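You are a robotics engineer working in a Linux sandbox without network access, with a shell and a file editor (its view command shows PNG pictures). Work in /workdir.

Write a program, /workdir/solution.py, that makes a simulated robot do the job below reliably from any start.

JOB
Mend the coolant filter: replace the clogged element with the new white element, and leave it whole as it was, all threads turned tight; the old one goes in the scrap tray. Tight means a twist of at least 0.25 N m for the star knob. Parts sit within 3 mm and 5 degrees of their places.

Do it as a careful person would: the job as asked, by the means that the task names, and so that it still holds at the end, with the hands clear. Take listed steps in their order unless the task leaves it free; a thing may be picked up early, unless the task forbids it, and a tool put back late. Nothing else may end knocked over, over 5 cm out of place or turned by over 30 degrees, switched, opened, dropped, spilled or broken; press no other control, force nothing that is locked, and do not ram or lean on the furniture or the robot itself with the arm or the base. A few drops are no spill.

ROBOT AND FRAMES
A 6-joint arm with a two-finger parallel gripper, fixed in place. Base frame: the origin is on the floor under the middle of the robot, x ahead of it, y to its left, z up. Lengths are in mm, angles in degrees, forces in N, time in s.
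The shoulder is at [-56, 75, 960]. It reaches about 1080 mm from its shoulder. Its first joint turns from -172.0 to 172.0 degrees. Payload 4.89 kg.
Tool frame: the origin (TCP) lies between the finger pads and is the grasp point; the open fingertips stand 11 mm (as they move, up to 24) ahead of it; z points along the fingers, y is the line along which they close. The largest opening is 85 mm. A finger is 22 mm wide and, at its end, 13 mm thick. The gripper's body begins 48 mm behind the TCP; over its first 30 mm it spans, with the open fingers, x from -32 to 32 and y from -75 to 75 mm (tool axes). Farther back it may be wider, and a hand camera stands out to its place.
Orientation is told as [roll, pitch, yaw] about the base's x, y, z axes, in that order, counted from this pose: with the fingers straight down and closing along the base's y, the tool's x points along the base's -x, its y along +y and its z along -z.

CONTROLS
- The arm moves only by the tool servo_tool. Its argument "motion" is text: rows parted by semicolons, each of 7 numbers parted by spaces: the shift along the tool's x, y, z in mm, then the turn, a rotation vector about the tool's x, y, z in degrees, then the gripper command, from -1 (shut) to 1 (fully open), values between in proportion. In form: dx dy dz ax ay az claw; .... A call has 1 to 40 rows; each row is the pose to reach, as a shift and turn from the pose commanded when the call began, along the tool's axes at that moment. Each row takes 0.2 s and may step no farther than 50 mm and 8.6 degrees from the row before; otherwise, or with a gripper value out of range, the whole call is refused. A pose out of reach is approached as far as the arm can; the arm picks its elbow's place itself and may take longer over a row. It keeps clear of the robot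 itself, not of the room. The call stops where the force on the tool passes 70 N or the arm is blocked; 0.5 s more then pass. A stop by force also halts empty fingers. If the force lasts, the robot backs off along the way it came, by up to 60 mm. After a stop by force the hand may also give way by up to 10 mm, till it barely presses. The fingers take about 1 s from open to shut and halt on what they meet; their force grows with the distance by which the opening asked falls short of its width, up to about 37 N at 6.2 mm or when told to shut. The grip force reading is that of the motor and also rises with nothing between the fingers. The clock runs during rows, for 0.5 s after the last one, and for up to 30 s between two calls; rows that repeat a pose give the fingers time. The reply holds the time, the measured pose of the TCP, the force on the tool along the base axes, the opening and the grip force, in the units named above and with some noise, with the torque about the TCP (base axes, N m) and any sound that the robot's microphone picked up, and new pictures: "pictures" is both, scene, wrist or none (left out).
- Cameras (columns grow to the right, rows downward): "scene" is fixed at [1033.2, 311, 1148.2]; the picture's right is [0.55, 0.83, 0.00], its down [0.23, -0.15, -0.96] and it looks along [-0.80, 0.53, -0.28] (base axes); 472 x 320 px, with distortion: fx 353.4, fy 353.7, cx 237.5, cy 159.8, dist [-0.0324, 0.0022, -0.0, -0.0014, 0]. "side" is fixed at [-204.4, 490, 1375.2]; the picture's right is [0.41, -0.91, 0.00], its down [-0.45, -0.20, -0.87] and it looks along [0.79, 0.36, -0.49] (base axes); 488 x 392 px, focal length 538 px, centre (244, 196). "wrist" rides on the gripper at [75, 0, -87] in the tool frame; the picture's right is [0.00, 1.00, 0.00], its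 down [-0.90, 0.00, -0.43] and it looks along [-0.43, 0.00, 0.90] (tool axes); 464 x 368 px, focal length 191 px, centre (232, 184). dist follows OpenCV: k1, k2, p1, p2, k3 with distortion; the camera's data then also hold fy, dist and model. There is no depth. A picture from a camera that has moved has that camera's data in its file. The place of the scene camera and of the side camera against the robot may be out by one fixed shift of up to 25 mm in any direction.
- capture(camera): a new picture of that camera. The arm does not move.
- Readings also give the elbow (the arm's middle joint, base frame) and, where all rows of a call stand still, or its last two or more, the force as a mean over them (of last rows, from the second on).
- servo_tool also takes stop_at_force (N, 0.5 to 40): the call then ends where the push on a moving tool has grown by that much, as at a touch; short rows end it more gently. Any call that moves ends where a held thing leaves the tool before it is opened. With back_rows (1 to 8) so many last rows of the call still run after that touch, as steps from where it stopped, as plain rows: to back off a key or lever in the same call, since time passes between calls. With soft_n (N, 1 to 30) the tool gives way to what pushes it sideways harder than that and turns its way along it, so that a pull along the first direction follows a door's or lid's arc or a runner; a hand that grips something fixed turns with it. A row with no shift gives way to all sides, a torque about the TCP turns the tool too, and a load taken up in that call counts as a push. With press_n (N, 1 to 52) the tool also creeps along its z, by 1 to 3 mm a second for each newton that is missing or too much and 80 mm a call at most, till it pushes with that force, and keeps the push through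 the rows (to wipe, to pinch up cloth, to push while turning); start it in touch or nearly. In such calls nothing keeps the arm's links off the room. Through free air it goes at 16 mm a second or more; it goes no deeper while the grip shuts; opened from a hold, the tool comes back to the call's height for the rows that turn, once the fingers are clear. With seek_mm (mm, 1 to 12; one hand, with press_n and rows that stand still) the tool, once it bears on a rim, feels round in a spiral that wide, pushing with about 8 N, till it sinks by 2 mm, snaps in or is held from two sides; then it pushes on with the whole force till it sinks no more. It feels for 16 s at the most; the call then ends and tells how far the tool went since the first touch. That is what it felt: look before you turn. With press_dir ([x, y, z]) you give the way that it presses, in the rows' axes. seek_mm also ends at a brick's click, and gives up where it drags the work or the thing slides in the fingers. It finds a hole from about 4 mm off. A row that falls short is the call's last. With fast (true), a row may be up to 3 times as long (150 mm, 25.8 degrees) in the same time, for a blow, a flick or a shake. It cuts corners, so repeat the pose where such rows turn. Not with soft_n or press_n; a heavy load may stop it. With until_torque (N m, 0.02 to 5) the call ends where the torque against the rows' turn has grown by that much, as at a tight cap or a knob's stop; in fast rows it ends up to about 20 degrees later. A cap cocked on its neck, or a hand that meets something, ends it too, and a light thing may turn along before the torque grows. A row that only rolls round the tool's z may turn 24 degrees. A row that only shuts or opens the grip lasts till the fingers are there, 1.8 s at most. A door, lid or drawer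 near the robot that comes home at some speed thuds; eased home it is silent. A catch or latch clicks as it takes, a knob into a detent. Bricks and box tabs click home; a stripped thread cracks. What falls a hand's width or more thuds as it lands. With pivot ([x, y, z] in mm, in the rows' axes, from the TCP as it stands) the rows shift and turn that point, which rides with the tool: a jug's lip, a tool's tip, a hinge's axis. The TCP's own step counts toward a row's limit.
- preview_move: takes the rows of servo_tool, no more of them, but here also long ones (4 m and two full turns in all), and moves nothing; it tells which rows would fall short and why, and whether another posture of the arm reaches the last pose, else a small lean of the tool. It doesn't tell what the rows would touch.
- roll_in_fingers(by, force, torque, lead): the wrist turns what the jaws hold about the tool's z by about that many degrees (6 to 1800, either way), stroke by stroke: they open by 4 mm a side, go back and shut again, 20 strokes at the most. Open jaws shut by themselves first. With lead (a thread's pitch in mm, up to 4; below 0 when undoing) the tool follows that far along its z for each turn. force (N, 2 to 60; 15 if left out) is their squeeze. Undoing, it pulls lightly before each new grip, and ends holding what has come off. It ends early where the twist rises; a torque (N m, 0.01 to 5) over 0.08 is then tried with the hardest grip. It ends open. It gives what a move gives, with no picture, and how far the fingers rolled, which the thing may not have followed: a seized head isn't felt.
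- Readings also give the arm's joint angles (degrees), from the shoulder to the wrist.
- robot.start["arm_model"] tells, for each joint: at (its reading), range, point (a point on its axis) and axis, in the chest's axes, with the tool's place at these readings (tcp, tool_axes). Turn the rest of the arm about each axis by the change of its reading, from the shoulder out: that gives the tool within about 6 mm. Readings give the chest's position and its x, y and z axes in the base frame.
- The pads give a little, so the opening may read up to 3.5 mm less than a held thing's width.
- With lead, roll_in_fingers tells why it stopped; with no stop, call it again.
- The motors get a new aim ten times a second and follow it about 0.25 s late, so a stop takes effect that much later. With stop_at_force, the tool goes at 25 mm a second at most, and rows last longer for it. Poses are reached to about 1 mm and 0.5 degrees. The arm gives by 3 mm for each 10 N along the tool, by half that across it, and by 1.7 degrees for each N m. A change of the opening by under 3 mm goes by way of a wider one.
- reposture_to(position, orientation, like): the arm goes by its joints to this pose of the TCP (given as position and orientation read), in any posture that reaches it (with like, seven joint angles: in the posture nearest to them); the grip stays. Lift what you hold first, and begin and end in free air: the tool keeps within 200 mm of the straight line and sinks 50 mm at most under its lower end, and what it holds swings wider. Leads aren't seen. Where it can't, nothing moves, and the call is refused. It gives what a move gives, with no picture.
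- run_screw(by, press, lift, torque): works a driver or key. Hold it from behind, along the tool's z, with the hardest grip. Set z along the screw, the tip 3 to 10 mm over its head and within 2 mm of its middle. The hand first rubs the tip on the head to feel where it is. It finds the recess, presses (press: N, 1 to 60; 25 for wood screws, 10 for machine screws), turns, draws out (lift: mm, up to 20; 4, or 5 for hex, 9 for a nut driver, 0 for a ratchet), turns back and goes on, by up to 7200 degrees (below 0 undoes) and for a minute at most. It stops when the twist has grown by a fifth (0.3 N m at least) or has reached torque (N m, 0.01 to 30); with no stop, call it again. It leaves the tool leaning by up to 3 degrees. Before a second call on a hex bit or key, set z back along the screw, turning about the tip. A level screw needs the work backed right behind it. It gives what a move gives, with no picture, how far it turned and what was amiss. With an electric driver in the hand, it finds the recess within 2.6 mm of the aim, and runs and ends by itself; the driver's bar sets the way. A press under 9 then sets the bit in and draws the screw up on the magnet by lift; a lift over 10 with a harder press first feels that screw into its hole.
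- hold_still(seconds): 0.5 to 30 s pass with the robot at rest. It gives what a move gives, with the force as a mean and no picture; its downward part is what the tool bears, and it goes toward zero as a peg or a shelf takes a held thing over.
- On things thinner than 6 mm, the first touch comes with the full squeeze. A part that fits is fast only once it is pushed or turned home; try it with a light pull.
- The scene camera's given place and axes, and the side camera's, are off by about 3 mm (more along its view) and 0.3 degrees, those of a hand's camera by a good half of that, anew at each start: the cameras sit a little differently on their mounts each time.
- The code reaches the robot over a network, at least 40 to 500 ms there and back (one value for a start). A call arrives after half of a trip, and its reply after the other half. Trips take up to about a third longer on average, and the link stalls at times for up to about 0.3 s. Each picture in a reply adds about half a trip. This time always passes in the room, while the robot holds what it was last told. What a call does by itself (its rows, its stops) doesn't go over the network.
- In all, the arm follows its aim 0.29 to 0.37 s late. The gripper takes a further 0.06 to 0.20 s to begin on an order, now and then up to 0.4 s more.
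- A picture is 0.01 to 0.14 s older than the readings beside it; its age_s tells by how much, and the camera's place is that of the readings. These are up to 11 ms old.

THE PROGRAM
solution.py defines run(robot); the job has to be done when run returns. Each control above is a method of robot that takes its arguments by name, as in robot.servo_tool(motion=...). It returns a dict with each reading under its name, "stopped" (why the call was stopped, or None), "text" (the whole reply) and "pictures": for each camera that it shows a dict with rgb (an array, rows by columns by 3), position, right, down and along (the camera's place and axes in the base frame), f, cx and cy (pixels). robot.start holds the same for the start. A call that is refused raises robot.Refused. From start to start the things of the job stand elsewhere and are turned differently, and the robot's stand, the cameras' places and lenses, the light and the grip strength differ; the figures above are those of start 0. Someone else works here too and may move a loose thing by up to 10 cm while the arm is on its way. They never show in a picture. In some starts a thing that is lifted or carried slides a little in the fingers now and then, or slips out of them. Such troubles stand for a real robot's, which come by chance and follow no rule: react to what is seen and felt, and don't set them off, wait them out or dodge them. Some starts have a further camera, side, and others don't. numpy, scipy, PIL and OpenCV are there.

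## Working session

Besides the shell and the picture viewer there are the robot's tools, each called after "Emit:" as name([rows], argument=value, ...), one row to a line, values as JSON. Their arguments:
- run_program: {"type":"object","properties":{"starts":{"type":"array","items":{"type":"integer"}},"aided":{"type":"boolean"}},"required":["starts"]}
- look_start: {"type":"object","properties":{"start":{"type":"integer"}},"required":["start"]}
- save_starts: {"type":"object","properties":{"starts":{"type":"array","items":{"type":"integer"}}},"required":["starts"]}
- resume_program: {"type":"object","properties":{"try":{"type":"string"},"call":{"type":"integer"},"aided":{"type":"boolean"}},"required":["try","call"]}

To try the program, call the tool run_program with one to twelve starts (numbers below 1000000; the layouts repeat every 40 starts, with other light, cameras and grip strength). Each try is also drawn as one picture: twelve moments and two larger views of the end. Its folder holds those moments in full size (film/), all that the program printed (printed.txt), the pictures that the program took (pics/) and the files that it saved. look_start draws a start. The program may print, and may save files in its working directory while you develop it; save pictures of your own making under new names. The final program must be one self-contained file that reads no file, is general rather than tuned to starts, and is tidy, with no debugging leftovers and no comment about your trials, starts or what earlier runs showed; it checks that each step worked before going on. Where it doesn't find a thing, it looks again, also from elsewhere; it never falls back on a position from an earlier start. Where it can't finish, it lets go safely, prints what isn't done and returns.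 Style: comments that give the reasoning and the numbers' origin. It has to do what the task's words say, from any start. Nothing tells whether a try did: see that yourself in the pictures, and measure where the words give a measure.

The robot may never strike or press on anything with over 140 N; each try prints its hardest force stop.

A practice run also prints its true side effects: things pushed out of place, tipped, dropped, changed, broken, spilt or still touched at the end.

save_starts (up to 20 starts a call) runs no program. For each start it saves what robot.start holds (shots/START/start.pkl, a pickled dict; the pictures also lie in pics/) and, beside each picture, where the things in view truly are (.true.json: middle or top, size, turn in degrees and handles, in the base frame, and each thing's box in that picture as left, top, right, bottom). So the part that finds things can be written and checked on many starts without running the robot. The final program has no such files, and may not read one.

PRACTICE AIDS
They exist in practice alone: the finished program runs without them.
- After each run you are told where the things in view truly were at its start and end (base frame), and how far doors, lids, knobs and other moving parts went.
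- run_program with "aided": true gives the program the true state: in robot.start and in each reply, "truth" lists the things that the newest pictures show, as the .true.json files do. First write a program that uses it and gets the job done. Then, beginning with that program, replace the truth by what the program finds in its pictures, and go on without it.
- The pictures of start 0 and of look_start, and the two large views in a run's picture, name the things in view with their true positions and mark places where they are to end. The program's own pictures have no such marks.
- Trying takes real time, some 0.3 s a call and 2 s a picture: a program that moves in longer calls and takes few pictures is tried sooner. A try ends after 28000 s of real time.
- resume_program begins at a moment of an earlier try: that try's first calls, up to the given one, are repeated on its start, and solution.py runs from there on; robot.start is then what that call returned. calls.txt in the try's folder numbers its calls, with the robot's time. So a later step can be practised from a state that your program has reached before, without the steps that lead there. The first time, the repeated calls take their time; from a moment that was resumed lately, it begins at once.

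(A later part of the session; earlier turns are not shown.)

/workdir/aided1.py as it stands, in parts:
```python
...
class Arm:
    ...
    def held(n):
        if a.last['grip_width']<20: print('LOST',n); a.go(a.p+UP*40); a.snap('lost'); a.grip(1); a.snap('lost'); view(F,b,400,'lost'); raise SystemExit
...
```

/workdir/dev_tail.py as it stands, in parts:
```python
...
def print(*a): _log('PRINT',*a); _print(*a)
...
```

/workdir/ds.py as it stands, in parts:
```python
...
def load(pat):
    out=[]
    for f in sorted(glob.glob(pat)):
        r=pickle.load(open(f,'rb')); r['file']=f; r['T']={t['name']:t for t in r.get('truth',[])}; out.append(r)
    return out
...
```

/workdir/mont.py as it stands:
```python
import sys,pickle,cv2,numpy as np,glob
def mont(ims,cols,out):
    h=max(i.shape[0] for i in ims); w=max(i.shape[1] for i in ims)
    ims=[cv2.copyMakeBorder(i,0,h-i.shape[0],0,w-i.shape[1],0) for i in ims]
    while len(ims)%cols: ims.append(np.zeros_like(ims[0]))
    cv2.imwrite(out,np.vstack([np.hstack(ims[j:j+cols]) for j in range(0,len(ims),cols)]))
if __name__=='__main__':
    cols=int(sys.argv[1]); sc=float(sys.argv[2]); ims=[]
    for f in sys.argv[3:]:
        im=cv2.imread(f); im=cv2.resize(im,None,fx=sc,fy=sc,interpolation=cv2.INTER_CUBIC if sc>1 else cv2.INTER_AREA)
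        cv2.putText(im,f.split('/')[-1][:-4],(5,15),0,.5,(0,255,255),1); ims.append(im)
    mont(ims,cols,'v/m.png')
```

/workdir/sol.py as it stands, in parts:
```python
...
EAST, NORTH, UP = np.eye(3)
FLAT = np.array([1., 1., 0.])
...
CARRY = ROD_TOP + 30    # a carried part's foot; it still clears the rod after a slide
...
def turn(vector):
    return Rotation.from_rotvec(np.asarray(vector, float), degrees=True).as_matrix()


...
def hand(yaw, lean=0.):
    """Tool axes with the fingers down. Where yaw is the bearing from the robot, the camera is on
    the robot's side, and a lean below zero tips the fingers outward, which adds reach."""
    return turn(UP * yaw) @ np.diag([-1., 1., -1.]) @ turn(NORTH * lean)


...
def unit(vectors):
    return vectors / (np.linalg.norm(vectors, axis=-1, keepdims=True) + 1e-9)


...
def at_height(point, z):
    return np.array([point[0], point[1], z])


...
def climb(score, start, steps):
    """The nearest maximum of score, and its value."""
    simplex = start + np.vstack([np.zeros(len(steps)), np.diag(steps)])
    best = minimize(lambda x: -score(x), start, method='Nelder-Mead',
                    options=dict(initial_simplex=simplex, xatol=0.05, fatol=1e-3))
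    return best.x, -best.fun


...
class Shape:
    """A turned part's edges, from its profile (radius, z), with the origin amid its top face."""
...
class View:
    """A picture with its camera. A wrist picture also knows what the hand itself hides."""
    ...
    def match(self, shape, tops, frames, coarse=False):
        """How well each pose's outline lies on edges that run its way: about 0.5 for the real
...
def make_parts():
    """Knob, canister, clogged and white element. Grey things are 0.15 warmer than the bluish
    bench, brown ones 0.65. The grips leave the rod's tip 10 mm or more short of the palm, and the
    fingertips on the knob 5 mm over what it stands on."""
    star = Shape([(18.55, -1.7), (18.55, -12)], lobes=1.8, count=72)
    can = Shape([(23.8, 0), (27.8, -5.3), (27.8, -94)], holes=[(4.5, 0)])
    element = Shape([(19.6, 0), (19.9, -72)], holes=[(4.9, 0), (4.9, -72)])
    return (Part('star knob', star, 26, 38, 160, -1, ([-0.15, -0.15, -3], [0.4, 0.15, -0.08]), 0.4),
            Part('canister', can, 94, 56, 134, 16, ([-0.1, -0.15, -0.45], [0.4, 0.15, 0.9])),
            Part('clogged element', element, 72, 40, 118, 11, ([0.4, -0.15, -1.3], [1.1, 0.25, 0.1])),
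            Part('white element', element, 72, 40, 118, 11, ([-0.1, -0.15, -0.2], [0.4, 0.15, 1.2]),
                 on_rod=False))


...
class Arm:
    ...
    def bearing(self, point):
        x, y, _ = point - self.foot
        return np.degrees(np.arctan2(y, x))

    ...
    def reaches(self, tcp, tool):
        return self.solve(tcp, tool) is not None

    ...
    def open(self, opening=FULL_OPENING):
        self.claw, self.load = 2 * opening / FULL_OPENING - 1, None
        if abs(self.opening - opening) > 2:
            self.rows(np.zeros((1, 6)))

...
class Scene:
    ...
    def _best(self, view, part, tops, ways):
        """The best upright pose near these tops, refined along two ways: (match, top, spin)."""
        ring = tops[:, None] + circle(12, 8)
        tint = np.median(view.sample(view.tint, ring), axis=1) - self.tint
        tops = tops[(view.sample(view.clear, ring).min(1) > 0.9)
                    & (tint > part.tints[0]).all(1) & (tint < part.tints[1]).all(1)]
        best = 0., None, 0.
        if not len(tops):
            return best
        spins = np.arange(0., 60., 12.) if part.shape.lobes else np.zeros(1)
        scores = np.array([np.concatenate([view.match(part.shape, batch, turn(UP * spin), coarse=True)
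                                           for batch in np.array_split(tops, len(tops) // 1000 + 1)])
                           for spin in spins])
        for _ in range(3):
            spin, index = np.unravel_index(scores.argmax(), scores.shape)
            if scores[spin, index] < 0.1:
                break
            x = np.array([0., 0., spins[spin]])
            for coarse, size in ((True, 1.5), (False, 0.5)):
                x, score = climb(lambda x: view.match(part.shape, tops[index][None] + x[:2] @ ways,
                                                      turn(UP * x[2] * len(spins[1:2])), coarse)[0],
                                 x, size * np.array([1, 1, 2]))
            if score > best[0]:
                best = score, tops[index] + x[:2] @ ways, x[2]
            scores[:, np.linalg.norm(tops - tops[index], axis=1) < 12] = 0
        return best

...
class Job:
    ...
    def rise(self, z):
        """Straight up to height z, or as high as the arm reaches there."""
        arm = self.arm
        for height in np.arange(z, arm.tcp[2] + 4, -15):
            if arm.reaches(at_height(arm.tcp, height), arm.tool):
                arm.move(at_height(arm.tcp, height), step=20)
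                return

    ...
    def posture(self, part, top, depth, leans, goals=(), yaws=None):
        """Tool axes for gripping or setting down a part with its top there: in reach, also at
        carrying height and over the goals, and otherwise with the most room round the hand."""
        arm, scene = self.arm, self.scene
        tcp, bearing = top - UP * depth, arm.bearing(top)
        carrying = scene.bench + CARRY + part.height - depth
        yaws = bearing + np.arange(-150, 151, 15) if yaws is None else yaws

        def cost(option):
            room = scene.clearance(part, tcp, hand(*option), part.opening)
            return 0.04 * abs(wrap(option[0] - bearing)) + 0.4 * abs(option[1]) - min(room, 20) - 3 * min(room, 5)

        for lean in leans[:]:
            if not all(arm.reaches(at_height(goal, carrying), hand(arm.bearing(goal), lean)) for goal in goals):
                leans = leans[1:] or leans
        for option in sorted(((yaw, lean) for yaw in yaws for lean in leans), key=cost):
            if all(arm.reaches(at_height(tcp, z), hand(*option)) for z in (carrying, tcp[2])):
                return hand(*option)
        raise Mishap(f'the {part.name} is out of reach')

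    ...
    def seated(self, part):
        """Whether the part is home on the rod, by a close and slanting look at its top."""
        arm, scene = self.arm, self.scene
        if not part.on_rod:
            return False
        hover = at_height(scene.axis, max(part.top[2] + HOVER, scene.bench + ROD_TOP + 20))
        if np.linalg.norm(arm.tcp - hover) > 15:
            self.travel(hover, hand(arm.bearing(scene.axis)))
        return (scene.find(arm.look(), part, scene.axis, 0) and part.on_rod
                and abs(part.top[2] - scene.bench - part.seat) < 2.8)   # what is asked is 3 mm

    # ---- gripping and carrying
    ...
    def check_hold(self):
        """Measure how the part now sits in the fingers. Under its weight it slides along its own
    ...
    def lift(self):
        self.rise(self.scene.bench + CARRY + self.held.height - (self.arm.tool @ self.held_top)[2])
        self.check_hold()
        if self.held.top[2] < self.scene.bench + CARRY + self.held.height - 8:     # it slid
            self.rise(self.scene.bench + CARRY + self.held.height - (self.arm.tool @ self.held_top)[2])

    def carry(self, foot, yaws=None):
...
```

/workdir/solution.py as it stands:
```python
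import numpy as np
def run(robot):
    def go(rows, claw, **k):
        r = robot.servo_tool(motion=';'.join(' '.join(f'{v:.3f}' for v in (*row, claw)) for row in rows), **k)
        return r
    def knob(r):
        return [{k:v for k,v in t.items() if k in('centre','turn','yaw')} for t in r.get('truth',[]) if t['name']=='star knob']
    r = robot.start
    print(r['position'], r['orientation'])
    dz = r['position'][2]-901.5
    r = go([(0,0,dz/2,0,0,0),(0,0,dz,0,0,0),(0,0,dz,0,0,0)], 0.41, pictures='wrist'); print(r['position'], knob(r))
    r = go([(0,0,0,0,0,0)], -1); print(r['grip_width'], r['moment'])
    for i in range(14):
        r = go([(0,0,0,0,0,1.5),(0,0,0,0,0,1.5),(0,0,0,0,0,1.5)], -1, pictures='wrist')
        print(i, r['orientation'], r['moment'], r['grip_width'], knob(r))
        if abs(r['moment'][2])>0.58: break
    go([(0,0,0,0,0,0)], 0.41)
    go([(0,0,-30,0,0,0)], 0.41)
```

View /workdir/v/m.png

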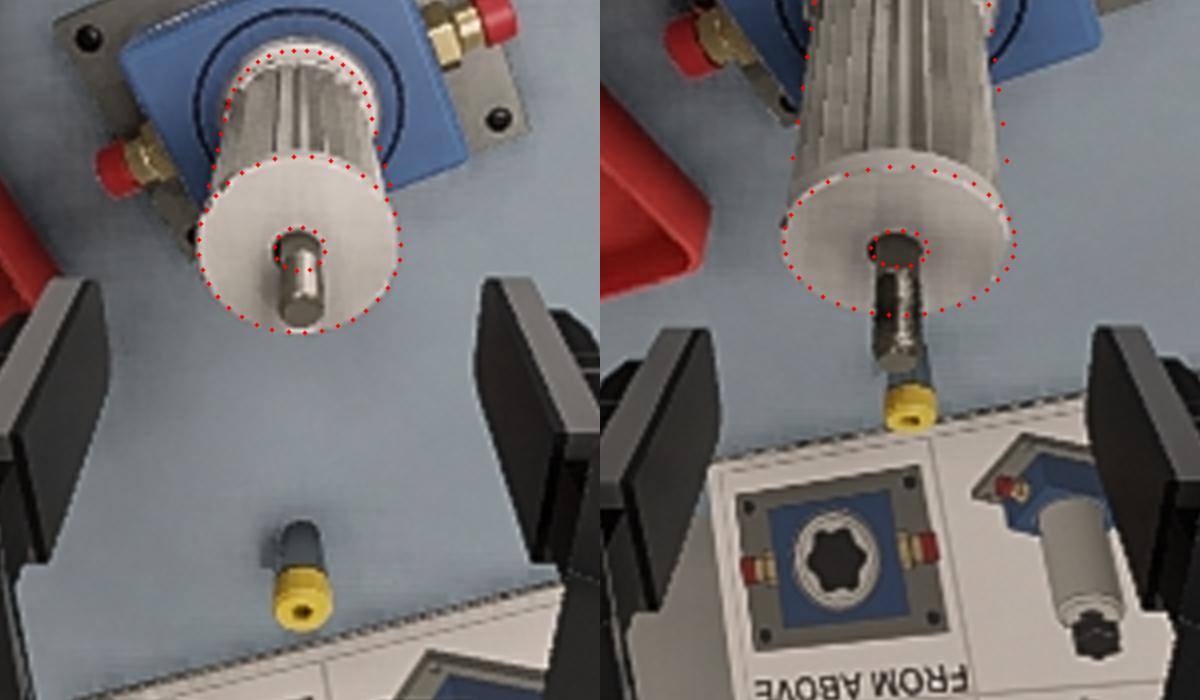

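```bash
cd /workdir && cat ds.py; ls runs/012_start0 | head -50; python3 - <<'EOF'
import pickle
d=pickle.load(open('runs/012_start0/'+sorted(x for x in __import__('os').listdir('runs/012_start0') if x.endswith('.pkl'))[5],'rb'))
print(d.keys()); print([t for t in d['truth'] if 'white' in t['name']])
print(pickle.load(open('mounts.pkl','rb')))
EOF
```

```text
import pickle,glob,numpy as np,cv2
from mont import mont
def load(pat):
    out=[]
    for f in sorted(glob.glob(pat)):
        r=pickle.load(open(f,'rb')); r['file']=f; r['T']={t['name']:t for t in r.get('truth',[])}; out.append(r)
    return out
def proj(p,X):
    d=(X-p['position'])@np.array([p['right'],p['down'],p['along']]).T
    return d[...,:2]/d[...,2:]*p['f']+[p['cx'],p['cy']]
def rect(p,c,half,res):
    g=np.arange(-half,half,res); X=np.stack(np.broadcast_arrays(c[0]+g[None],c[1]-g[:,None],c[2]),-1)
    uv=proj(p,X).astype(np.float32)-.5
    return cv2.remap(p['rgb'][...,::-1],uv[...,0],uv[...,1],cv2.INTER_CUBIC)
def mkview(r,V,mount=np.zeros(3)):
    s=r['state']; return V.View(r['pictures']['wrist'],np.array(s['position']),V.axes_of(s['orientation']),s['grip_width'],mount)
def ttop(r,n):
    t=r['T'][n]; return np.array([*t['centre'][:2],t['centre'][2]+t['size'][2]/2])
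00_over.pkl
01_cal.pkl
02_cal.pkl
03_cal.pkl
04_cal.pkl
05_knobpre.pkl
06_knobheld.pkl
07_knoblow.pkl
08_knobleft.pkl
09_canpre.pkl
10_canseat.pkl
11_canheld.pkl
12_canlow.pkl
13_canleft.pkl
14_oldpre.pkl
15_oldheld.pkl
16_oldlow.pkl
17_oldleft.pkl
18_over2.pkl
19_whitefar.pkl
20_whitepre.pkl
21_whitegrip.pkl
22_whiteup.pkl
23_whiteabove.pkl
24_whitein.pkl
25_whiteon.pkl
26_canfar.pkl
27_canpre.pkl
28_canfar.pkl
29_canpre.pkl
30_cangrip.pkl
31_canup.pkl
32_canabove.pkl
33_canin.pkl
34_canon.pkl
35_knobfar.pkl
36_knobpre.pkl
37_knobgrip.pkl
38_knobabove.pkl
39_knobin.pkl
40_snug.pkl
41_end.pkl
calls.txt
film
film.png
log.txt
pics
printed.txt
solution.py
start.pkl
dict_keys(['stopped', 'text', 'taken', 'truth', 'pictures', 'state'])
[{'name': 'white element', 'centre': [422.0, 880.0, 776.0], 'size': [40.0, 40.0, 72.0], 'yaw': 51.0, 'tilt': 0, 'foot_top_z': [740.0, 812.0]}]
{0: (array([-1.03109872,  1.70321707,  0.        ]), np.float64(1.2695762410859288)), 3: (array([-1.54188482,  0.17326931,  0.        ]), np.float64(1.993236952181519)), 5: (array([-0.95973962,  1.5145427 ,  0.        ]), np.float64(-1.3986494944316519)), 7: (array([-3.05613494,  0.35539205,  0.        ]), np.float64(1.5764609622440275)), 13: (array([0.25394238, 0.17553304, 0.        ]), np.float64(-0.6568135202458052)), 16: (array([0.15914507, 0.32647747, 0.        ]), np.float64(-1.941554435259036)), 18: (array([-1.52220363, -0.29240744,  0.        ]), np.float64(0.3164081785826056)), 23: (array([ 1.1796045 , -0.65591307,  0.        ]), np.float64(-1.0825648769124427)), 24: (array([1.46783325, 0.98801202, 0.        ]), np.float64(-1.9529863561605225)), 26: (array([ 0.76346197, -0.72147761,  0.        ]), np.float64(-0.7143221802892867)), 34: (array([-0.92347578,  1.2998108 ,  0.        ]), np.float64(1.3218745952876816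)), 38: (array([ 1.4320719 , -1.11988679,  0.        ]), np.float64(-0.8003204426941011))}
```

```bash
cd /workdir && cat > t4.py <<'EOF'
import pickle,glob,re,numpy as np
from multiprocessing import Pool
from sol import *
import sol
M=pickle.load(open('mounts.pkl','rb'))
class A: pass
data=[]
for f in sorted(glob.glob('runs/012_start*/*.pkl')):
    n=f.split('/')[-1]
    if not any(k in n for k in('oldpre','oldleft','whitefar','whitepre','whiteon','over2')): continue
    d=pickle.load(open(f,'rb')); st=int(re.search(r'start(\d+)/',f).group(1)); s=d['state']; a=A()
    a.tcp=np.array(s['position'],float); a.tool=Rotation.from_euler('xyz',s['orientation'],degrees=True).as_matrix()@hand(0); a.opening=s['grip_width']; a.mount=M[st][0]+[0,0,M[st][1]]
    nm='clogged element' if 'old' in n else 'white element'
    t=[t for t in d['truth'] if t['name']==nm]
    if not t or t[0]['tilt']>3: continue
    data.append((n[3:-4],View(d['pictures']['wrist'],a),np.array(t[0]['centre'])+[0,0,36]))
def ev(args):
    prof,side=args
    sh=Shape(prof,holes=[(4.9,0),(4.9,-72)])
    if side: sh.radius=side
    out={}
    for n,v,top in data:
        sw=unit(np.cross(v.eye-top,UP))
        ways=np.array([UP,sw]) if n in('oldpre','whiteon') else np.array([EAST,NORTH])
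        x=np.zeros(2)
        for c,sz in((True,1.5),(False,.5)): x,s=climb(lambda x:v.match(sh,top[None]+x@ways,np.eye(3),c)[0],x,[sz,sz])
        e=x@ways; fw=unit((top-v.eye)*FLAT)
        out.setdefault(n,[]).append((s,e[2] if n in('oldpre','whiteon') else e@fw))
    return ' | '.join(f'{n} {np.mean(o,0)[0]:.2f} min {np.min(o,0)[0]:.2f} e {np.mean(o,0)[1]:+.1f}±{np.std(o,0)[1]:.1f}' for n,o in out.items())
V=[([(19.6,0),(19.9,-72)],None),
   ([(19.6,0),(19.9,-72)],19),
   ([(19.6,0),(19.9,-72)],18.5),
   ([(19.8,0),(19.8,-3),(19.8,-72)],19),
   ([(19.8,0),(19.8,-2.5),(19.8,-72)],19),
   ([(19.8,0),(19.8,-3.5),(19.8,-72)],19),
   ([(19.8,0),(19.8,-3),(19.8,-72)],None),
   ([(19.8,0),(19.8,-3),(19.8,-69),(19.8,-72)],19),
   ([(20,0),(20,-3),(20,-72)],19),
   ([(19.4,0),(20,-3.3),(19.8,-72)],19.3),
   ([(20,0),(20,-72)],19.3),
]
with Pool(8) as p:
    for v,r in zip(V,p.map(ev,V)): print(v,'\n   ',r)
EOF
nproc; OMP_NUM_THREADS=1 python3 t4.py
```

```text
2
([(19.6, 0), (19.9, -72)], None) 
    oldpre 0.45 min 0.38 e -1.1±0.9 | oldleft 0.48 min 0.43 e -0.6±0.4 | over2 0.56 min 0.48 e -0.3±0.6 | whitefar 0.56 min 0.46 e -0.4±0.4 | whitepre 0.50 min 0.38 e -0.7±0.6 | whiteon 0.45 min 0.38 e -0.9±0.6
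([(19.6, 0), (19.9, -72)], 19) 
    oldpre 0.46 min 0.40 e -1.1±0.9 | oldleft 0.48 min 0.43 e -0.7±0.4 | over2 0.56 min 0.48 e -0.3±0.6 | whitefar 0.55 min 0.46 e -0.4±0.4 | whitepre 0.49 min 0.38 e -0.8±0.6 | whiteon 0.44 min 0.37 e -0.9±0.7
([(19.6, 0), (19.9, -72)], 18.5) 
    oldpre 0.46 min 0.40 e -1.1±0.9 | oldleft 0.48 min 0.43 e -0.7±0.4 | over2 0.56 min 0.48 e -0.3±0.7 | whitefar 0.55 min 0.46 e -0.4±0.5 | whitepre 0.48 min 0.37 e -0.8±0.6 | whiteon 0.44 min 0.37 e -1.0±0.6
([(19.8, 0), (19.8, -3), (19.8, -72)], 19) 
    oldpre 0.48 min 0.42 e -1.1±0.9 | oldleft 0.49 min 0.44 e -0.6±0.4 | over2 0.57 min 0.49 e -0.2±0.7 | whitefar 0.56 min 0.48 e -0.3±0.5 | whitepre 0.49 min 0.39 e -0.7±0.6 | whiteon 0.46 min 0.40 e -0.9±0.7
([(19.8, 0), (19.8, -2.5), (19.8, -72)], 19) 
    oldpre 0.48 min 0.42 e -1.2±0.9 | oldleft 0.49 min 0.44 e -0.7±0.4 | over2 0.57 min 0.50 e -0.2±0.7 | whitefar 0.56 min 0.48 e -0.4±0.4 | whitepre 0.49 min 0.39 e -0.8±0.6 | whiteon 0.46 min 0.40 e -1.0±0.7
([(19.8, 0), (19.8, -3.5), (19.8, -72)], 19) 
    oldpre 0.47 min 0.42 e -1.1±0.9 | oldleft 0.49 min 0.44 e -0.6±0.4 | over2 0.57 min 0.49 e -0.1±0.7 | whitefar 0.56 min 0.48 e -0.3±0.5 | whitepre 0.49 min 0.39 e -0.7±0.6 | whiteon 0.46 min 0.40 e -0.8±0.7
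([(19.8, 0), (19.8, -3), (19.8, -72)], None) 
    oldpre 0.47 min 0.41 e -1.1±0.9 | oldleft 0.49 min 0.44 e -0.6±0.4 | over2 0.57 min 0.49 e -0.1±0.6 | whitefar 0.56 min 0.48 e -0.3±0.4 | whitepre 0.49 min 0.39 e -0.7±0.6 | whiteon 0.47 min 0.40 e -0.9±0.7
([(19.8, 0), (19.8, -3), (19.8, -69), (19.8, -72)], 19) 
    oldpre 0.51 min 0.45 e -1.1±0.9 | oldleft 0.49 min 0.44 e -0.7±0.4 | over2 0.53 min 0.45 e -0.3±0.7 | whitefar 0.52 min 0.42 e -0.5±0.5 | whitepre 0.46 min 0.36 e -0.8±0.6 | whiteon 0.44 min 0.38 e -0.9±0.7
([(20, 0), (20, -3), (20, -72)], 19) 
    oldpre 0.47 min 0.41 e -1.0±0.9 | oldleft 0.49 min 0.44 e -0.5±0.4 | over2 0.57 min 0.49 e -0.1±0.7 | whitefar 0.56 min 0.48 e -0.3±0.5 | whitepre 0.49 min 0.39 e -0.6±0.6 | whiteon 0.47 min 0.39 e -0.9±0.8
([(19.4, 0), (20, -3.3), (19.8, -72)], 19.3) 
    oldpre 0.46 min 0.40 e -0.5±1.0 | oldleft 0.47 min 0.43 e -0.5±0.4 | over2 0.57 min 0.49 e -0.1±0.7 | whitefar 0.56 min 0.49 e -0.3±0.5 | whitepre 0.48 min 0.38 e -0.4±0.6 | whiteon 0.46 min 0.39 e -0.5±0.8
([(20, 0), (20, -72)], 19.3) 
    oldpre 0.46 min 0.40 e -1.3±1.0 | oldleft 0.49 min 0.44 e -0.6±0.4 | over2 0.56 min 0.48 e -0.3±0.6 | whitefar 0.56 min 0.46 e -0.4±0.4 | whitepre 0.50 min 0.39 e -0.7±0.6 | whiteon 0.46 min 0.39 e -1.0±0.7
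```

```bash
cd /workdir && python3 - <<'EOF'
s=open('sol.py').read()
def rep(a,b):
    global s
    assert s.count(a)==1,(s.count(a),a)
    s=s.replace(a,b)
rep("Shape([(19.6, 0), (19.9, -72)], holes","Shape([(19.5, 0), (19.9, -3.2), (19.9, -72)], holes")
rep("""        spins = np.arange(0., 60., 12.) if part.shape.lobes else np.zeros(1)
""","""        lobed = bool(part.shape.lobes)      # only then does the spin matter
        spins = np.arange(0., 60., 12.) if lobed else np.zeros(1)
""")
rep("turn(UP * x[2] * len(spins[1:2])), coarse)","turn(UP * x[2] * lobed), coarse)")
rep("best = score, tops[index] + x[:2] @ ways, x[2]\n","best = score, tops[index] + x[:2] @ ways, x[2] * lobed\n")
rep("""        for lean in leans[:]:
            if not all(arm.reaches(at_height(goal, carrying), hand(arm.bearing(goal), lean)) for goal in goals):
                leans = leans[1:] or leans
""","""        def serves(lean):
            return all(arm.reaches(at_height(goal, carrying), hand(arm.bearing(goal), lean)) for goal in goals)

        leans = list(filter(serves, leans)) or leans[-1:]
""")
rep("""        self.rise(self.scene.bench + CARRY + self.held.height - (self.arm.tool @ self.held_top)[2])
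        self.check_hold()
        if self.held.top[2] < self.scene.bench + CARRY + self.held.height - 8:     # it slid
            self.rise(self.scene.bench + CARRY + self.held.height - (self.arm.tool @ self.held_top)[2])
""","""        \"\"\"Raise the held part to carrying height, and further if it has slid on the way.\"\"\"
        level = self.scene.bench + CARRY + self.held.height
        for _ in range(2):
            self.rise(level - (self.arm.tool @ self.held_top)[2])
            self.check_hold()
            if self.held.top[2] > level - 8:
                return
""")
rep("""                and abs(part.top[2] - scene.bench - part.seat) < 2.8)   # what is asked is 3 mm
""","""                and part.top[2] < scene.bench + part.seat + 2.5)    # what is asked is 3 mm
""")
open('sol.py','w').write(s)
EOF
cat sol.py dev_tail.py > solution.py; python3 -c "import solution"
```

```text
(no output)
```

Emit:
run_program(starts=[1,2,4,6,7,8,9,10,11,12,23,38], aided=true)

```text
start 1: the program ran to its end; ended at 442 s after 212 calls; force stops 0; side effects: none; picture: runs/016_start1/film.png
truly, at the start (base frame, mm): white element middle [366.0, 851.0, 776.0], turned -62.0 degrees; filter canister middle [380.0, 695.0, 827.0], turned 0.0 degrees; star knob middle [380.0, 695.0, 887.0], turned 0.0 degrees; filter scrap tray top [550.0, 705.0, 744.0], turned 0.0 degrees
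truly, at the end (base frame, mm): white element middle [380.0, 696.0, 822.0], turned -52.0 degrees; filter canister middle [381.0, 694.0, 827.0], turned -2.0 degrees; star knob middle [380.0, 695.0, 887.0], turned -149.0 degrees; clogged element middle [542.0, 705.0, 780.0], turned -10.0 degrees; filter scrap tray top [550.0, 705.0, 744.0], turned 0.0 degrees; scrap tray middle [550.0, 705.0, 755.0], turned 0.0 degrees; red-ringed collet middle [225.0, 835.0, 760.0], turned -2.0 degrees; yellow-ringed collet middle [465.0, 895.0, 760.0], turned -2.0 degrees; black air tube middle [90.0, 707.0, 743.0]; black tube plug middle [109.0, 841.0, 747.0], turned 0.0 degrees; black tube plug middle [71.0, 841.0, 747.0], turned 0.0 degrees; filter leaflet middle [436.0, 1074.0, 873.0], turned -8.0 degrees; green air tube middle [18.0, 712.0, 743.0]; green tube plug middle [37.0, 841.0, 747.0], turned 0.0 degrees
The filter is mended.

start 2: the program ran to its end; ended at 450 s after 219 calls; force stops 0; side effects: none; picture: runs/016_start2/film.png
truly, at the start (base frame, mm): white element middle [258.0, 619.0, 776.0], turned -84.0 degrees; filter canister middle [430.0, 645.0, 827.0], turned 0.0 degrees; star knob middle [430.0, 645.0, 887.0], turned 0.0 degrees; filter scrap tray top [600.0, 655.0, 744.0], turned 0.0 degrees
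truly, at the end (base frame, mm): white element middle [430.0, 644.0, 822.0], turned -98.0 degrees; filter canister middle [431.0, 645.0, 827.0], turned -3.0 degrees; star knob middle [430.0, 645.0, 887.0], turned -152.0 degrees; clogged element middle [590.0, 656.0, 780.0], turned -9.0 degrees; filter scrap tray top [600.0, 655.0, 744.0], turned 0.0 degrees; scrap tray middle [600.0, 655.0, 755.0], turned 0.0 degrees; red-ringed collet middle [275.0, 785.0, 760.0], turned -2.0 degrees; yellow-ringed collet middle [515.0, 845.0, 760.0], turned -2.0 degrees; black air tube middle [140.0, 657.0, 743.0]; filter leaflet middle [423.0, 987.0, 873.0], turned -1.0 degrees; black tube plug middle [159.0, 791.0, 747.0], turned 0.0 degrees; black tube plug middle [121.0, 791.0, 747.0], turned 0.0 degrees; green air tube middle [68.0, 662.0, 743.0]; green tube plug middle [87.0, 791.0, 747.0], turned 0.0 degrees
The canister: it is no longer where it was; looking again.
The filter is mended.

start 4: the program ran to its end; ended at 527 s after 247 calls; force stops 0; side effects: none; picture: runs/016_start4/film.png
truly, at the start (base frame, mm): white element middle [168.0, 699.0, 776.0], turned 155.0 degrees; filter canister middle [330.0, 695.0, 827.0], turned 0.0 degrees; star knob middle [330.0, 695.0, 887.0], turned 0.0 degrees; filter scrap tray top [500.0, 705.0, 744.0], turned 0.0 degrees; green air tube middle [-32.0, 712.0, 743.0]; black air tube middle [40.0, 707.0, 743.0]; green tube plug middle [-51.0, 841.0, 747.0], turned 0.0 degrees; green tube plug middle [-13.0, 841.0, 747.0], turned 0.0 degrees; black tube plug middle [21.0, 841.0, 747.0], turned 0.0 degrees
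truly, at the end (base frame, mm): white element middle [168.0, 699.0, 776.0], turned 155.0 degrees; filter canister middle [405.0, 596.0, 787.0], turned -13.0 degrees; star knob middle [245.0, 598.0, 753.0], turned -107.0 degrees; clogged element middle [124.0, 780.0, 776.0], turned 40.0 degrees; filter scrap tray top [500.0, 705.0, 744.0], turned 0.0 degrees; red-ringed collet middle [175.0, 835.0, 760.0], turned -2.0 degrees; black tube plug middle [59.0, 842.0, 747.0], turned 0.0 degrees; black tube plug middle [21.0, 841.0, 747.0], turned 0.0 degrees; black air tube middle [40.0, 707.0, 743.0]; green tube plug middle [-13.0, 841.0, 747.0], turned 0.0 degrees; green air tube middle [-32.0, 712.0, 743.0]; green tube plug middle [-51.0, 841.0, 747.0], turned 0.0 degrees; filter leaflet middle [264.0, 1051.0, 873.0], turned 3.0 degrees; yellow-ringed collet middle [415.0, 895.0, 760.0], turned -2.0 degrees; scrap tray middle [500.0, 705.0, 755.0], turned 0.0 degrees
Looking for the filter: the sightings of the knob do not agree.
The canister: it slipped out of the fingers; looking again.
The clogged element: the clogged element is out of reach; looking again.
The clogged element: the clogged element is out of reach; looking again.
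The clogged element: the clogged element is out of reach; looking again.
The clogged element: the clogged element is out of reach; looking again.
The clogged element: the clogged element is out of reach; looking again.
The clogged element: the clogged element is out of reach; looking again.
Stopped, as 6 attempts with the clogged element failed. Not done: scrap the clogged element, fit the white element, fit the canister, tighten the knob.

start 6: the program ran to its end; ended at 492 s after 212 calls; force stops 0; side effects: none; picture: runs/016_start6/film.png
truly, at the start (base frame, mm): white element middle [303.0, 737.0, 776.0], turned 32.0 degrees; filter canister middle [380.0, 645.0, 827.0], turned 0.0 degrees; star knob middle [380.0, 645.0, 887.0], turned 0.0 degrees; filter scrap tray top [550.0, 655.0, 744.0], turned 0.0 degrees
truly, at the end (base frame, mm): white element middle [380.0, 644.0, 822.0], turned 22.0 degrees; filter canister middle [380.0, 646.0, 827.0], turned -2.0 degrees; star knob middle [380.0, 645.0, 887.0], turned -151.0 degrees; clogged element middle [543.0, 653.0, 780.0], turned -10.0 degrees; filter scrap tray top [550.0, 655.0, 744.0], turned 0.0 degrees; scrap tray middle [550.0, 655.0, 755.0], turned 0.0 degrees; red-ringed collet middle [225.0, 785.0, 760.0], turned -2.0 degrees; yellow-ringed collet middle [465.0, 845.0, 760.0], turned -2.0 degrees; black air tube middle [90.0, 657.0, 743.0]; black tube plug middle [109.0, 791.0, 747.0], turned 0.0 degrees; filter leaflet middle [345.0, 1003.0, 873.0], turned 8.0 degrees; black tube plug middle [71.0, 791.0, 747.0], turned 0.0 degrees; green air tube middle [18.0, 662.0, 743.0]; green tube plug middle [37.0, 791.0, 747.0], turned 0.0 degrees
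The filter is mended.

start 7: the program ran to its end; ended at 437 s after 215 calls; force stops 0; side effects: none; picture: runs/016_start7/film.png
truly, at the start (base frame, mm): white element middle [271.0, -620.0, 776.0], turned -175.0 degrees; filter canister middle [223.0, -760.0, 827.0], turned -135.0 degrees; star knob middle [223.0, -760.0, 887.0], turned -135.0 degrees; filter scrap tray top [110.0, -887.0, 744.0], turned -135.0 degrees; green air tube middle [491.0, -516.0, 743.0]; black air tube middle [436.0, -563.0, 743.0]
truly, at the end (base frame, mm): white element middle [222.0, -759.0, 822.0], turned 178.0 degrees; filter canister middle [223.0, -759.0, 827.0], turned -137.0 degrees; star knob middle [223.0, -760.0, 887.0], turned 127.0 degrees; clogged element middle [113.0, -882.0, 780.0], turned -144.0 degrees; filter scrap tray top [110.0, -887.0, 744.0], turned -135.0 degrees; scrap tray middle [110.0, -887.0, 755.0], turned -135.0 degrees; red-ringed collet middle [431.0, -750.0, 760.0], turned -137.0 degrees; yellow-ringed collet middle [304.0, -962.0, 760.0], turned -137.0 degrees; black air tube middle [436.0, -563.0, 743.0]; black tube plug middle [517.0, -672.0, 747.0], turned -135.0 degrees; filter leaflet middle [517.0, -976.0, 873.0], turned -134.0 degrees; black tube plug middle [544.0, -645.0, 747.0], turned -135.0 degrees; green air tube middle [491.0, -516.0, 743.0]; green tube plug middle [568.0, -621.0, 747.0], turned -135.0 degrees
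The filter is mended.

start 8: the program ran to its end; ended at 430 s after 213 calls; force stops 0; side effects: none; picture: runs/016_start8/film.png
truly, at the start (base frame, mm): white element middle [354.0, 589.0, 776.0], turned 150.0 degrees; filter canister middle [530.0, 645.0, 827.0], turned 0.0 degrees; star knob middle [530.0, 645.0, 887.0], turned 0.0 degrees; filter scrap tray top [700.0, 655.0, 744.0], turned 0.0 degrees
truly, at the end (base frame, mm): white element middle [530.0, 645.0, 822.0], turned 155.0 degrees; filter canister middle [531.0, 645.0, 827.0], turned 0.0 degrees; star knob middle [530.0, 645.0, 887.0], turned -100.0 degrees; clogged element middle [688.0, 655.0, 780.0], turned -7.0 degrees; filter scrap tray top [700.0, 655.0, 744.0], turned 0.0 degrees; scrap tray middle [700.0, 655.0, 755.0], turned 0.0 degrees; red-ringed collet middle [375.0, 785.0, 760.0], turned -2.0 degrees; yellow-ringed collet middle [615.0, 845.0, 760.0], turned -2.0 degrees; black air tube middle [240.0, 657.0, 743.0]; black tube plug middle [259.0, 791.0, 747.0], turned 0.0 degrees; filter leaflet middle [519.0, 1021.0, 873.0], turned -2.0 degrees; black tube plug middle [221.0, 791.0, 747.0], turned 0.0 degrees; green air tube middle [168.0, 662.0, 743.0]; green tube plug middle [187.0, 791.0, 747.0], turned 0.0 degrees
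The filter is mended.

start 9: the program ran to its end; ended at 520 s after 212 calls; force stops 0; side effects: none; picture: runs/016_start9/film.png
truly, at the start (base frame, mm): white element middle [445.0, 814.0, 776.0], turned -105.0 degrees; filter canister middle [430.0, 645.0, 827.0], turned 0.0 degrees; star knob middle [430.0, 645.0, 887.0], turned 0.0 degrees; filter scrap tray top [600.0, 655.0, 744.0], turned 0.0 degrees
truly, at the end (base frame, mm): white element middle [431.0, 645.0, 822.0], turned -95.0 degrees; filter canister middle [430.0, 644.0, 827.0], turned -1.0 degrees; star knob middle [430.0, 645.0, 887.0], turned -154.0 degrees; clogged element middle [591.0, 654.0, 780.0], turned -10.0 degrees; filter scrap tray top [600.0, 655.0, 744.0], turned 0.0 degrees; scrap tray middle [600.0, 655.0, 755.0], turned 0.0 degrees; red-ringed collet middle [275.0, 785.0, 760.0], turned -2.0 degrees; yellow-ringed collet middle [515.0, 845.0, 760.0], turned -2.0 degrees; black air tube middle [140.0, 657.0, 743.0]; black tube plug middle [159.0, 791.0, 747.0], turned 0.0 degrees; black tube plug middle [121.0, 791.0, 747.0], turned 0.0 degrees; filter leaflet middle [505.0, 1020.0, 873.0], turned 6.0 degrees; green air tube middle [68.0, 662.0, 743.0]; green tube plug middle [87.0, 791.0, 747.0], turned 0.0 degrees
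The filter is mended.

start 10: the program ran to its end; ended at 419 s after 211 calls; force stops 0; side effects: none; picture: runs/016_start10/film.png
truly, at the start (base frame, mm): white element middle [252.0, 749.0, 776.0], turned 4.0 degrees; filter canister middle [380.0, 695.0, 827.0], turned 0.0 degrees; star knob middle [380.0, 695.0, 887.0], turned 0.0 degrees; filter scrap tray top [550.0, 705.0, 744.0], turned 0.0 degrees
truly, at the end (base frame, mm): white element middle [380.0, 696.0, 822.0], turned 8.0 degrees; filter canister middle [380.0, 695.0, 827.0], turned -1.0 degrees; star knob middle [380.0, 695.0, 887.0], turned -150.0 degrees; clogged element middle [543.0, 707.0, 780.0], turned -14.0 degrees; filter scrap tray top [550.0, 705.0, 744.0], turned 0.0 degrees; scrap tray middle [550.0, 705.0, 755.0], turned 0.0 degrees; red-ringed collet middle [225.0, 835.0, 760.0], turned -2.0 degrees; yellow-ringed collet middle [465.0, 895.0, 760.0], turned -2.0 degrees; black air tube middle [90.0, 707.0, 743.0]; black tube plug middle [109.0, 841.0, 747.0], turned 0.0 degrees; black tube plug middle [71.0, 841.0, 747.0], turned 0.0 degrees; filter leaflet middle [395.0, 1082.0, 873.0], turned -4.0 degrees; green air tube middle [18.0, 712.0, 743.0]; green tube plug middle [37.0, 841.0, 747.0], turned 0.0 degrees
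The filter is mended.

start 11: the program ran to its end; ended at 475 s after 222 calls; force stops 0; side effects: none; picture: runs/016_start11/film.png
truly, at the start (base frame, mm): white element middle [212.0, 622.0, 776.0], turned -172.0 degrees; filter canister middle [380.0, 645.0, 827.0], turned 0.0 degrees; star knob middle [380.0, 645.0, 887.0], turned 0.0 degrees; filter scrap tray top [550.0, 655.0, 744.0], turned 0.0 degrees
truly, at the end (base frame, mm): white element middle [379.0, 646.0, 822.0], turned 178.0 degrees; filter canister middle [380.0, 644.0, 827.0], turned -10.0 degrees; star knob middle [380.0, 645.0, 887.0], turned -167.0 degrees; clogged element middle [542.0, 656.0, 780.0], turned -15.0 degrees; filter scrap tray top [550.0, 655.0, 744.0], turned 0.0 degrees; scrap tray middle [550.0, 655.0, 755.0], turned 0.0 degrees; red-ringed collet middle [225.0, 785.0, 760.0], turned -2.0 degrees; yellow-ringed collet middle [465.0, 845.0, 760.0], turned -2.0 degrees; black air tube middle [90.0, 657.0, 743.0]; filter leaflet middle [318.0, 982.0, 873.0], turned 0.0 degrees; black tube plug middle [109.0, 791.0, 747.0], turned 0.0 degrees; black tube plug middle [71.0, 791.0, 747.0], turned 0.0 degrees; green air tube middle [18.0, 662.0, 743.0]; green tube plug middle [37.0, 791.0, 747.0], turned 0.0 degrees
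The white element: it slipped out of the fingers; looking again.
The filter is mended.

start 12: the program ran to its end; ended at 429 s after 218 calls; force stops 0; side effects: none; picture: runs/016_start12/film.png
truly, at the start (base frame, mm): white element middle [287.0, 588.0, 776.0], turned 48.0 degrees; filter canister middle [430.0, 645.0, 827.0], turned 0.0 degrees; star knob middle [430.0, 645.0, 887.0], turned 0.0 degrees; filter scrap tray top [600.0, 655.0, 744.0], turned 0.0 degrees; green air tube middle [68.0, 662.0, 743.0]; black air tube middle [140.0, 657.0, 743.0]
truly, at the end (base frame, mm): white element middle [429.0, 644.0, 822.0], turned 40.0 degrees; filter canister middle [431.0, 645.0, 827.0], turned 0.0 degrees; star knob middle [430.0, 645.0, 887.0], turned -152.0 degrees; clogged element middle [591.0, 653.0, 780.0], turned -10.0 degrees; filter scrap tray top [600.0, 655.0, 744.0], turned 0.0 degrees; scrap tray middle [600.0, 655.0, 755.0], turned 0.0 degrees; red-ringed collet middle [275.0, 785.0, 760.0], turned -2.0 degrees; yellow-ringed collet middle [515.0, 845.0, 760.0], turned -2.0 degrees; black air tube middle [140.0, 657.0, 743.0]; filter leaflet middle [422.0, 996.0, 873.0], turned -5.0 degrees; black tube plug middle [159.0, 791.0, 747.0], turned 0.0 degrees; black tube plug middle [121.0, 791.0, 747.0], turned 0.0 degrees; green air tube middle [68.0, 662.0, 743.0]; green tube plug middle [87.0, 791.0, 747.0], turned 0.0 degrees
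The filter is mended.

start 23: the program ran to its end; ended at 506 s after 214 calls; force stops 0; side effects: none; picture: runs/016_start23/film.png
truly, at the start (base frame, mm): white element middle [713.0, -596.0, 776.0], turned -75.0 degrees; filter canister middle [645.0, -530.0, 827.0], turned -90.0 degrees; star knob middle [645.0, -530.0, 887.0], turned -90.0 degrees; filter scrap tray top [655.0, -700.0, 744.0], turned -90.0 degrees; black air tube middle [657.0, -240.0, 743.0]
truly, at the end (base frame, mm): white element middle [644.0, -531.0, 822.0], turned -46.0 degrees; filter canister middle [645.0, -531.0, 827.0], turned -89.0 degrees; star knob middle [645.0, -530.0, 887.0], turned 102.0 degrees; clogged element middle [653.0, -690.0, 780.0], turned -97.0 degrees; filter scrap tray top [655.0, -700.0, 744.0], turned -90.0 degrees; scrap tray middle [655.0, -700.0, 755.0], turned -90.0 degrees; red-ringed collet middle [785.0, -375.0, 760.0], turned -92.0 degrees; yellow-ringed collet middle [845.0, -615.0, 760.0], turned -92.0 degrees; black air tube middle [657.0, -240.0, 743.0]; black tube plug middle [791.0, -259.0, 747.0], turned -90.0 degrees; filter leaflet middle [1025.0, -499.0, 873.0], turned -100.0 degrees; black tube plug middle [791.0, -221.0, 747.0], turned -90.0 degrees; green air tube middle [662.0, -168.0, 743.0]; green tube plug middle [791.0, -187.0, 747.0], turned -90.0 degrees
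The filter is mended.

start 38: the program ran to its end; ended at 438 s after 215 calls; force stops 0; side effects: none; picture: runs/016_start38/film.png
truly, at the start (base frame, mm): white element middle [104.0, 642.0, 776.0], turned 0.0 degrees; filter canister middle [330.0, 595.0, 827.0], turned 0.0 degrees; star knob middle [330.0, 595.0, 887.0], turned 0.0 degrees; filter scrap tray top [500.0, 605.0, 744.0], turned 0.0 degrees; red-ringed collet middle [175.0, 735.0, 760.0], turned -2.0 degrees; black air tube middle [40.0, 607.0, 743.0]; black tube plug middle [59.0, 741.0, 747.0], turned 0.0 degrees; green air tube middle [-32.0, 612.0, 743.0]; black tube plug middle [21.0, 741.0, 747.0], turned 0.0 degrees; green tube plug middle [-13.0, 741.0, 747.0], turned 0.0 degrees; scrap tray middle [500.0, 605.0, 755.0], turned 0.0 degrees; yellow-ringed collet middle [415.0, 795.0, 760.0], turned -2.0 degrees
truly, at the end (base frame, mm): white element middle [329.0, 594.0, 822.0], turned -21.0 degrees; filter canister middle [330.0, 594.0, 827.0], turned 14.0 degrees; star knob middle [330.0, 595.0, 887.0], turned -149.0 degrees; clogged element middle [489.0, 606.0, 780.0], turned -12.0 degrees; filter scrap tray top [500.0, 605.0, 744.0], turned 0.0 degrees; scrap tray middle [500.0, 605.0, 755.0], turned 0.0 degrees; red-ringed collet middle [175.0, 735.0, 760.0], turned -2.0 degrees; yellow-ringed collet middle [415.0, 795.0, 760.0], turned -2.0 degrees; black air tube middle [40.0, 607.0, 743.0]; filter leaflet middle [360.0, 935.0, 873.0], turned -1.0 degrees; black tube plug middle [59.0, 741.0, 747.0], turned 0.0 degrees; black tube plug middle [21.0, 741.0, 747.0], turned 0.0 degrees; green air tube middle [-32.0, 612.0, 743.0]; green tube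 plug middle [-13.0, 741.0, 747.0], turned 0.0 degrees
The filter is mended.
```

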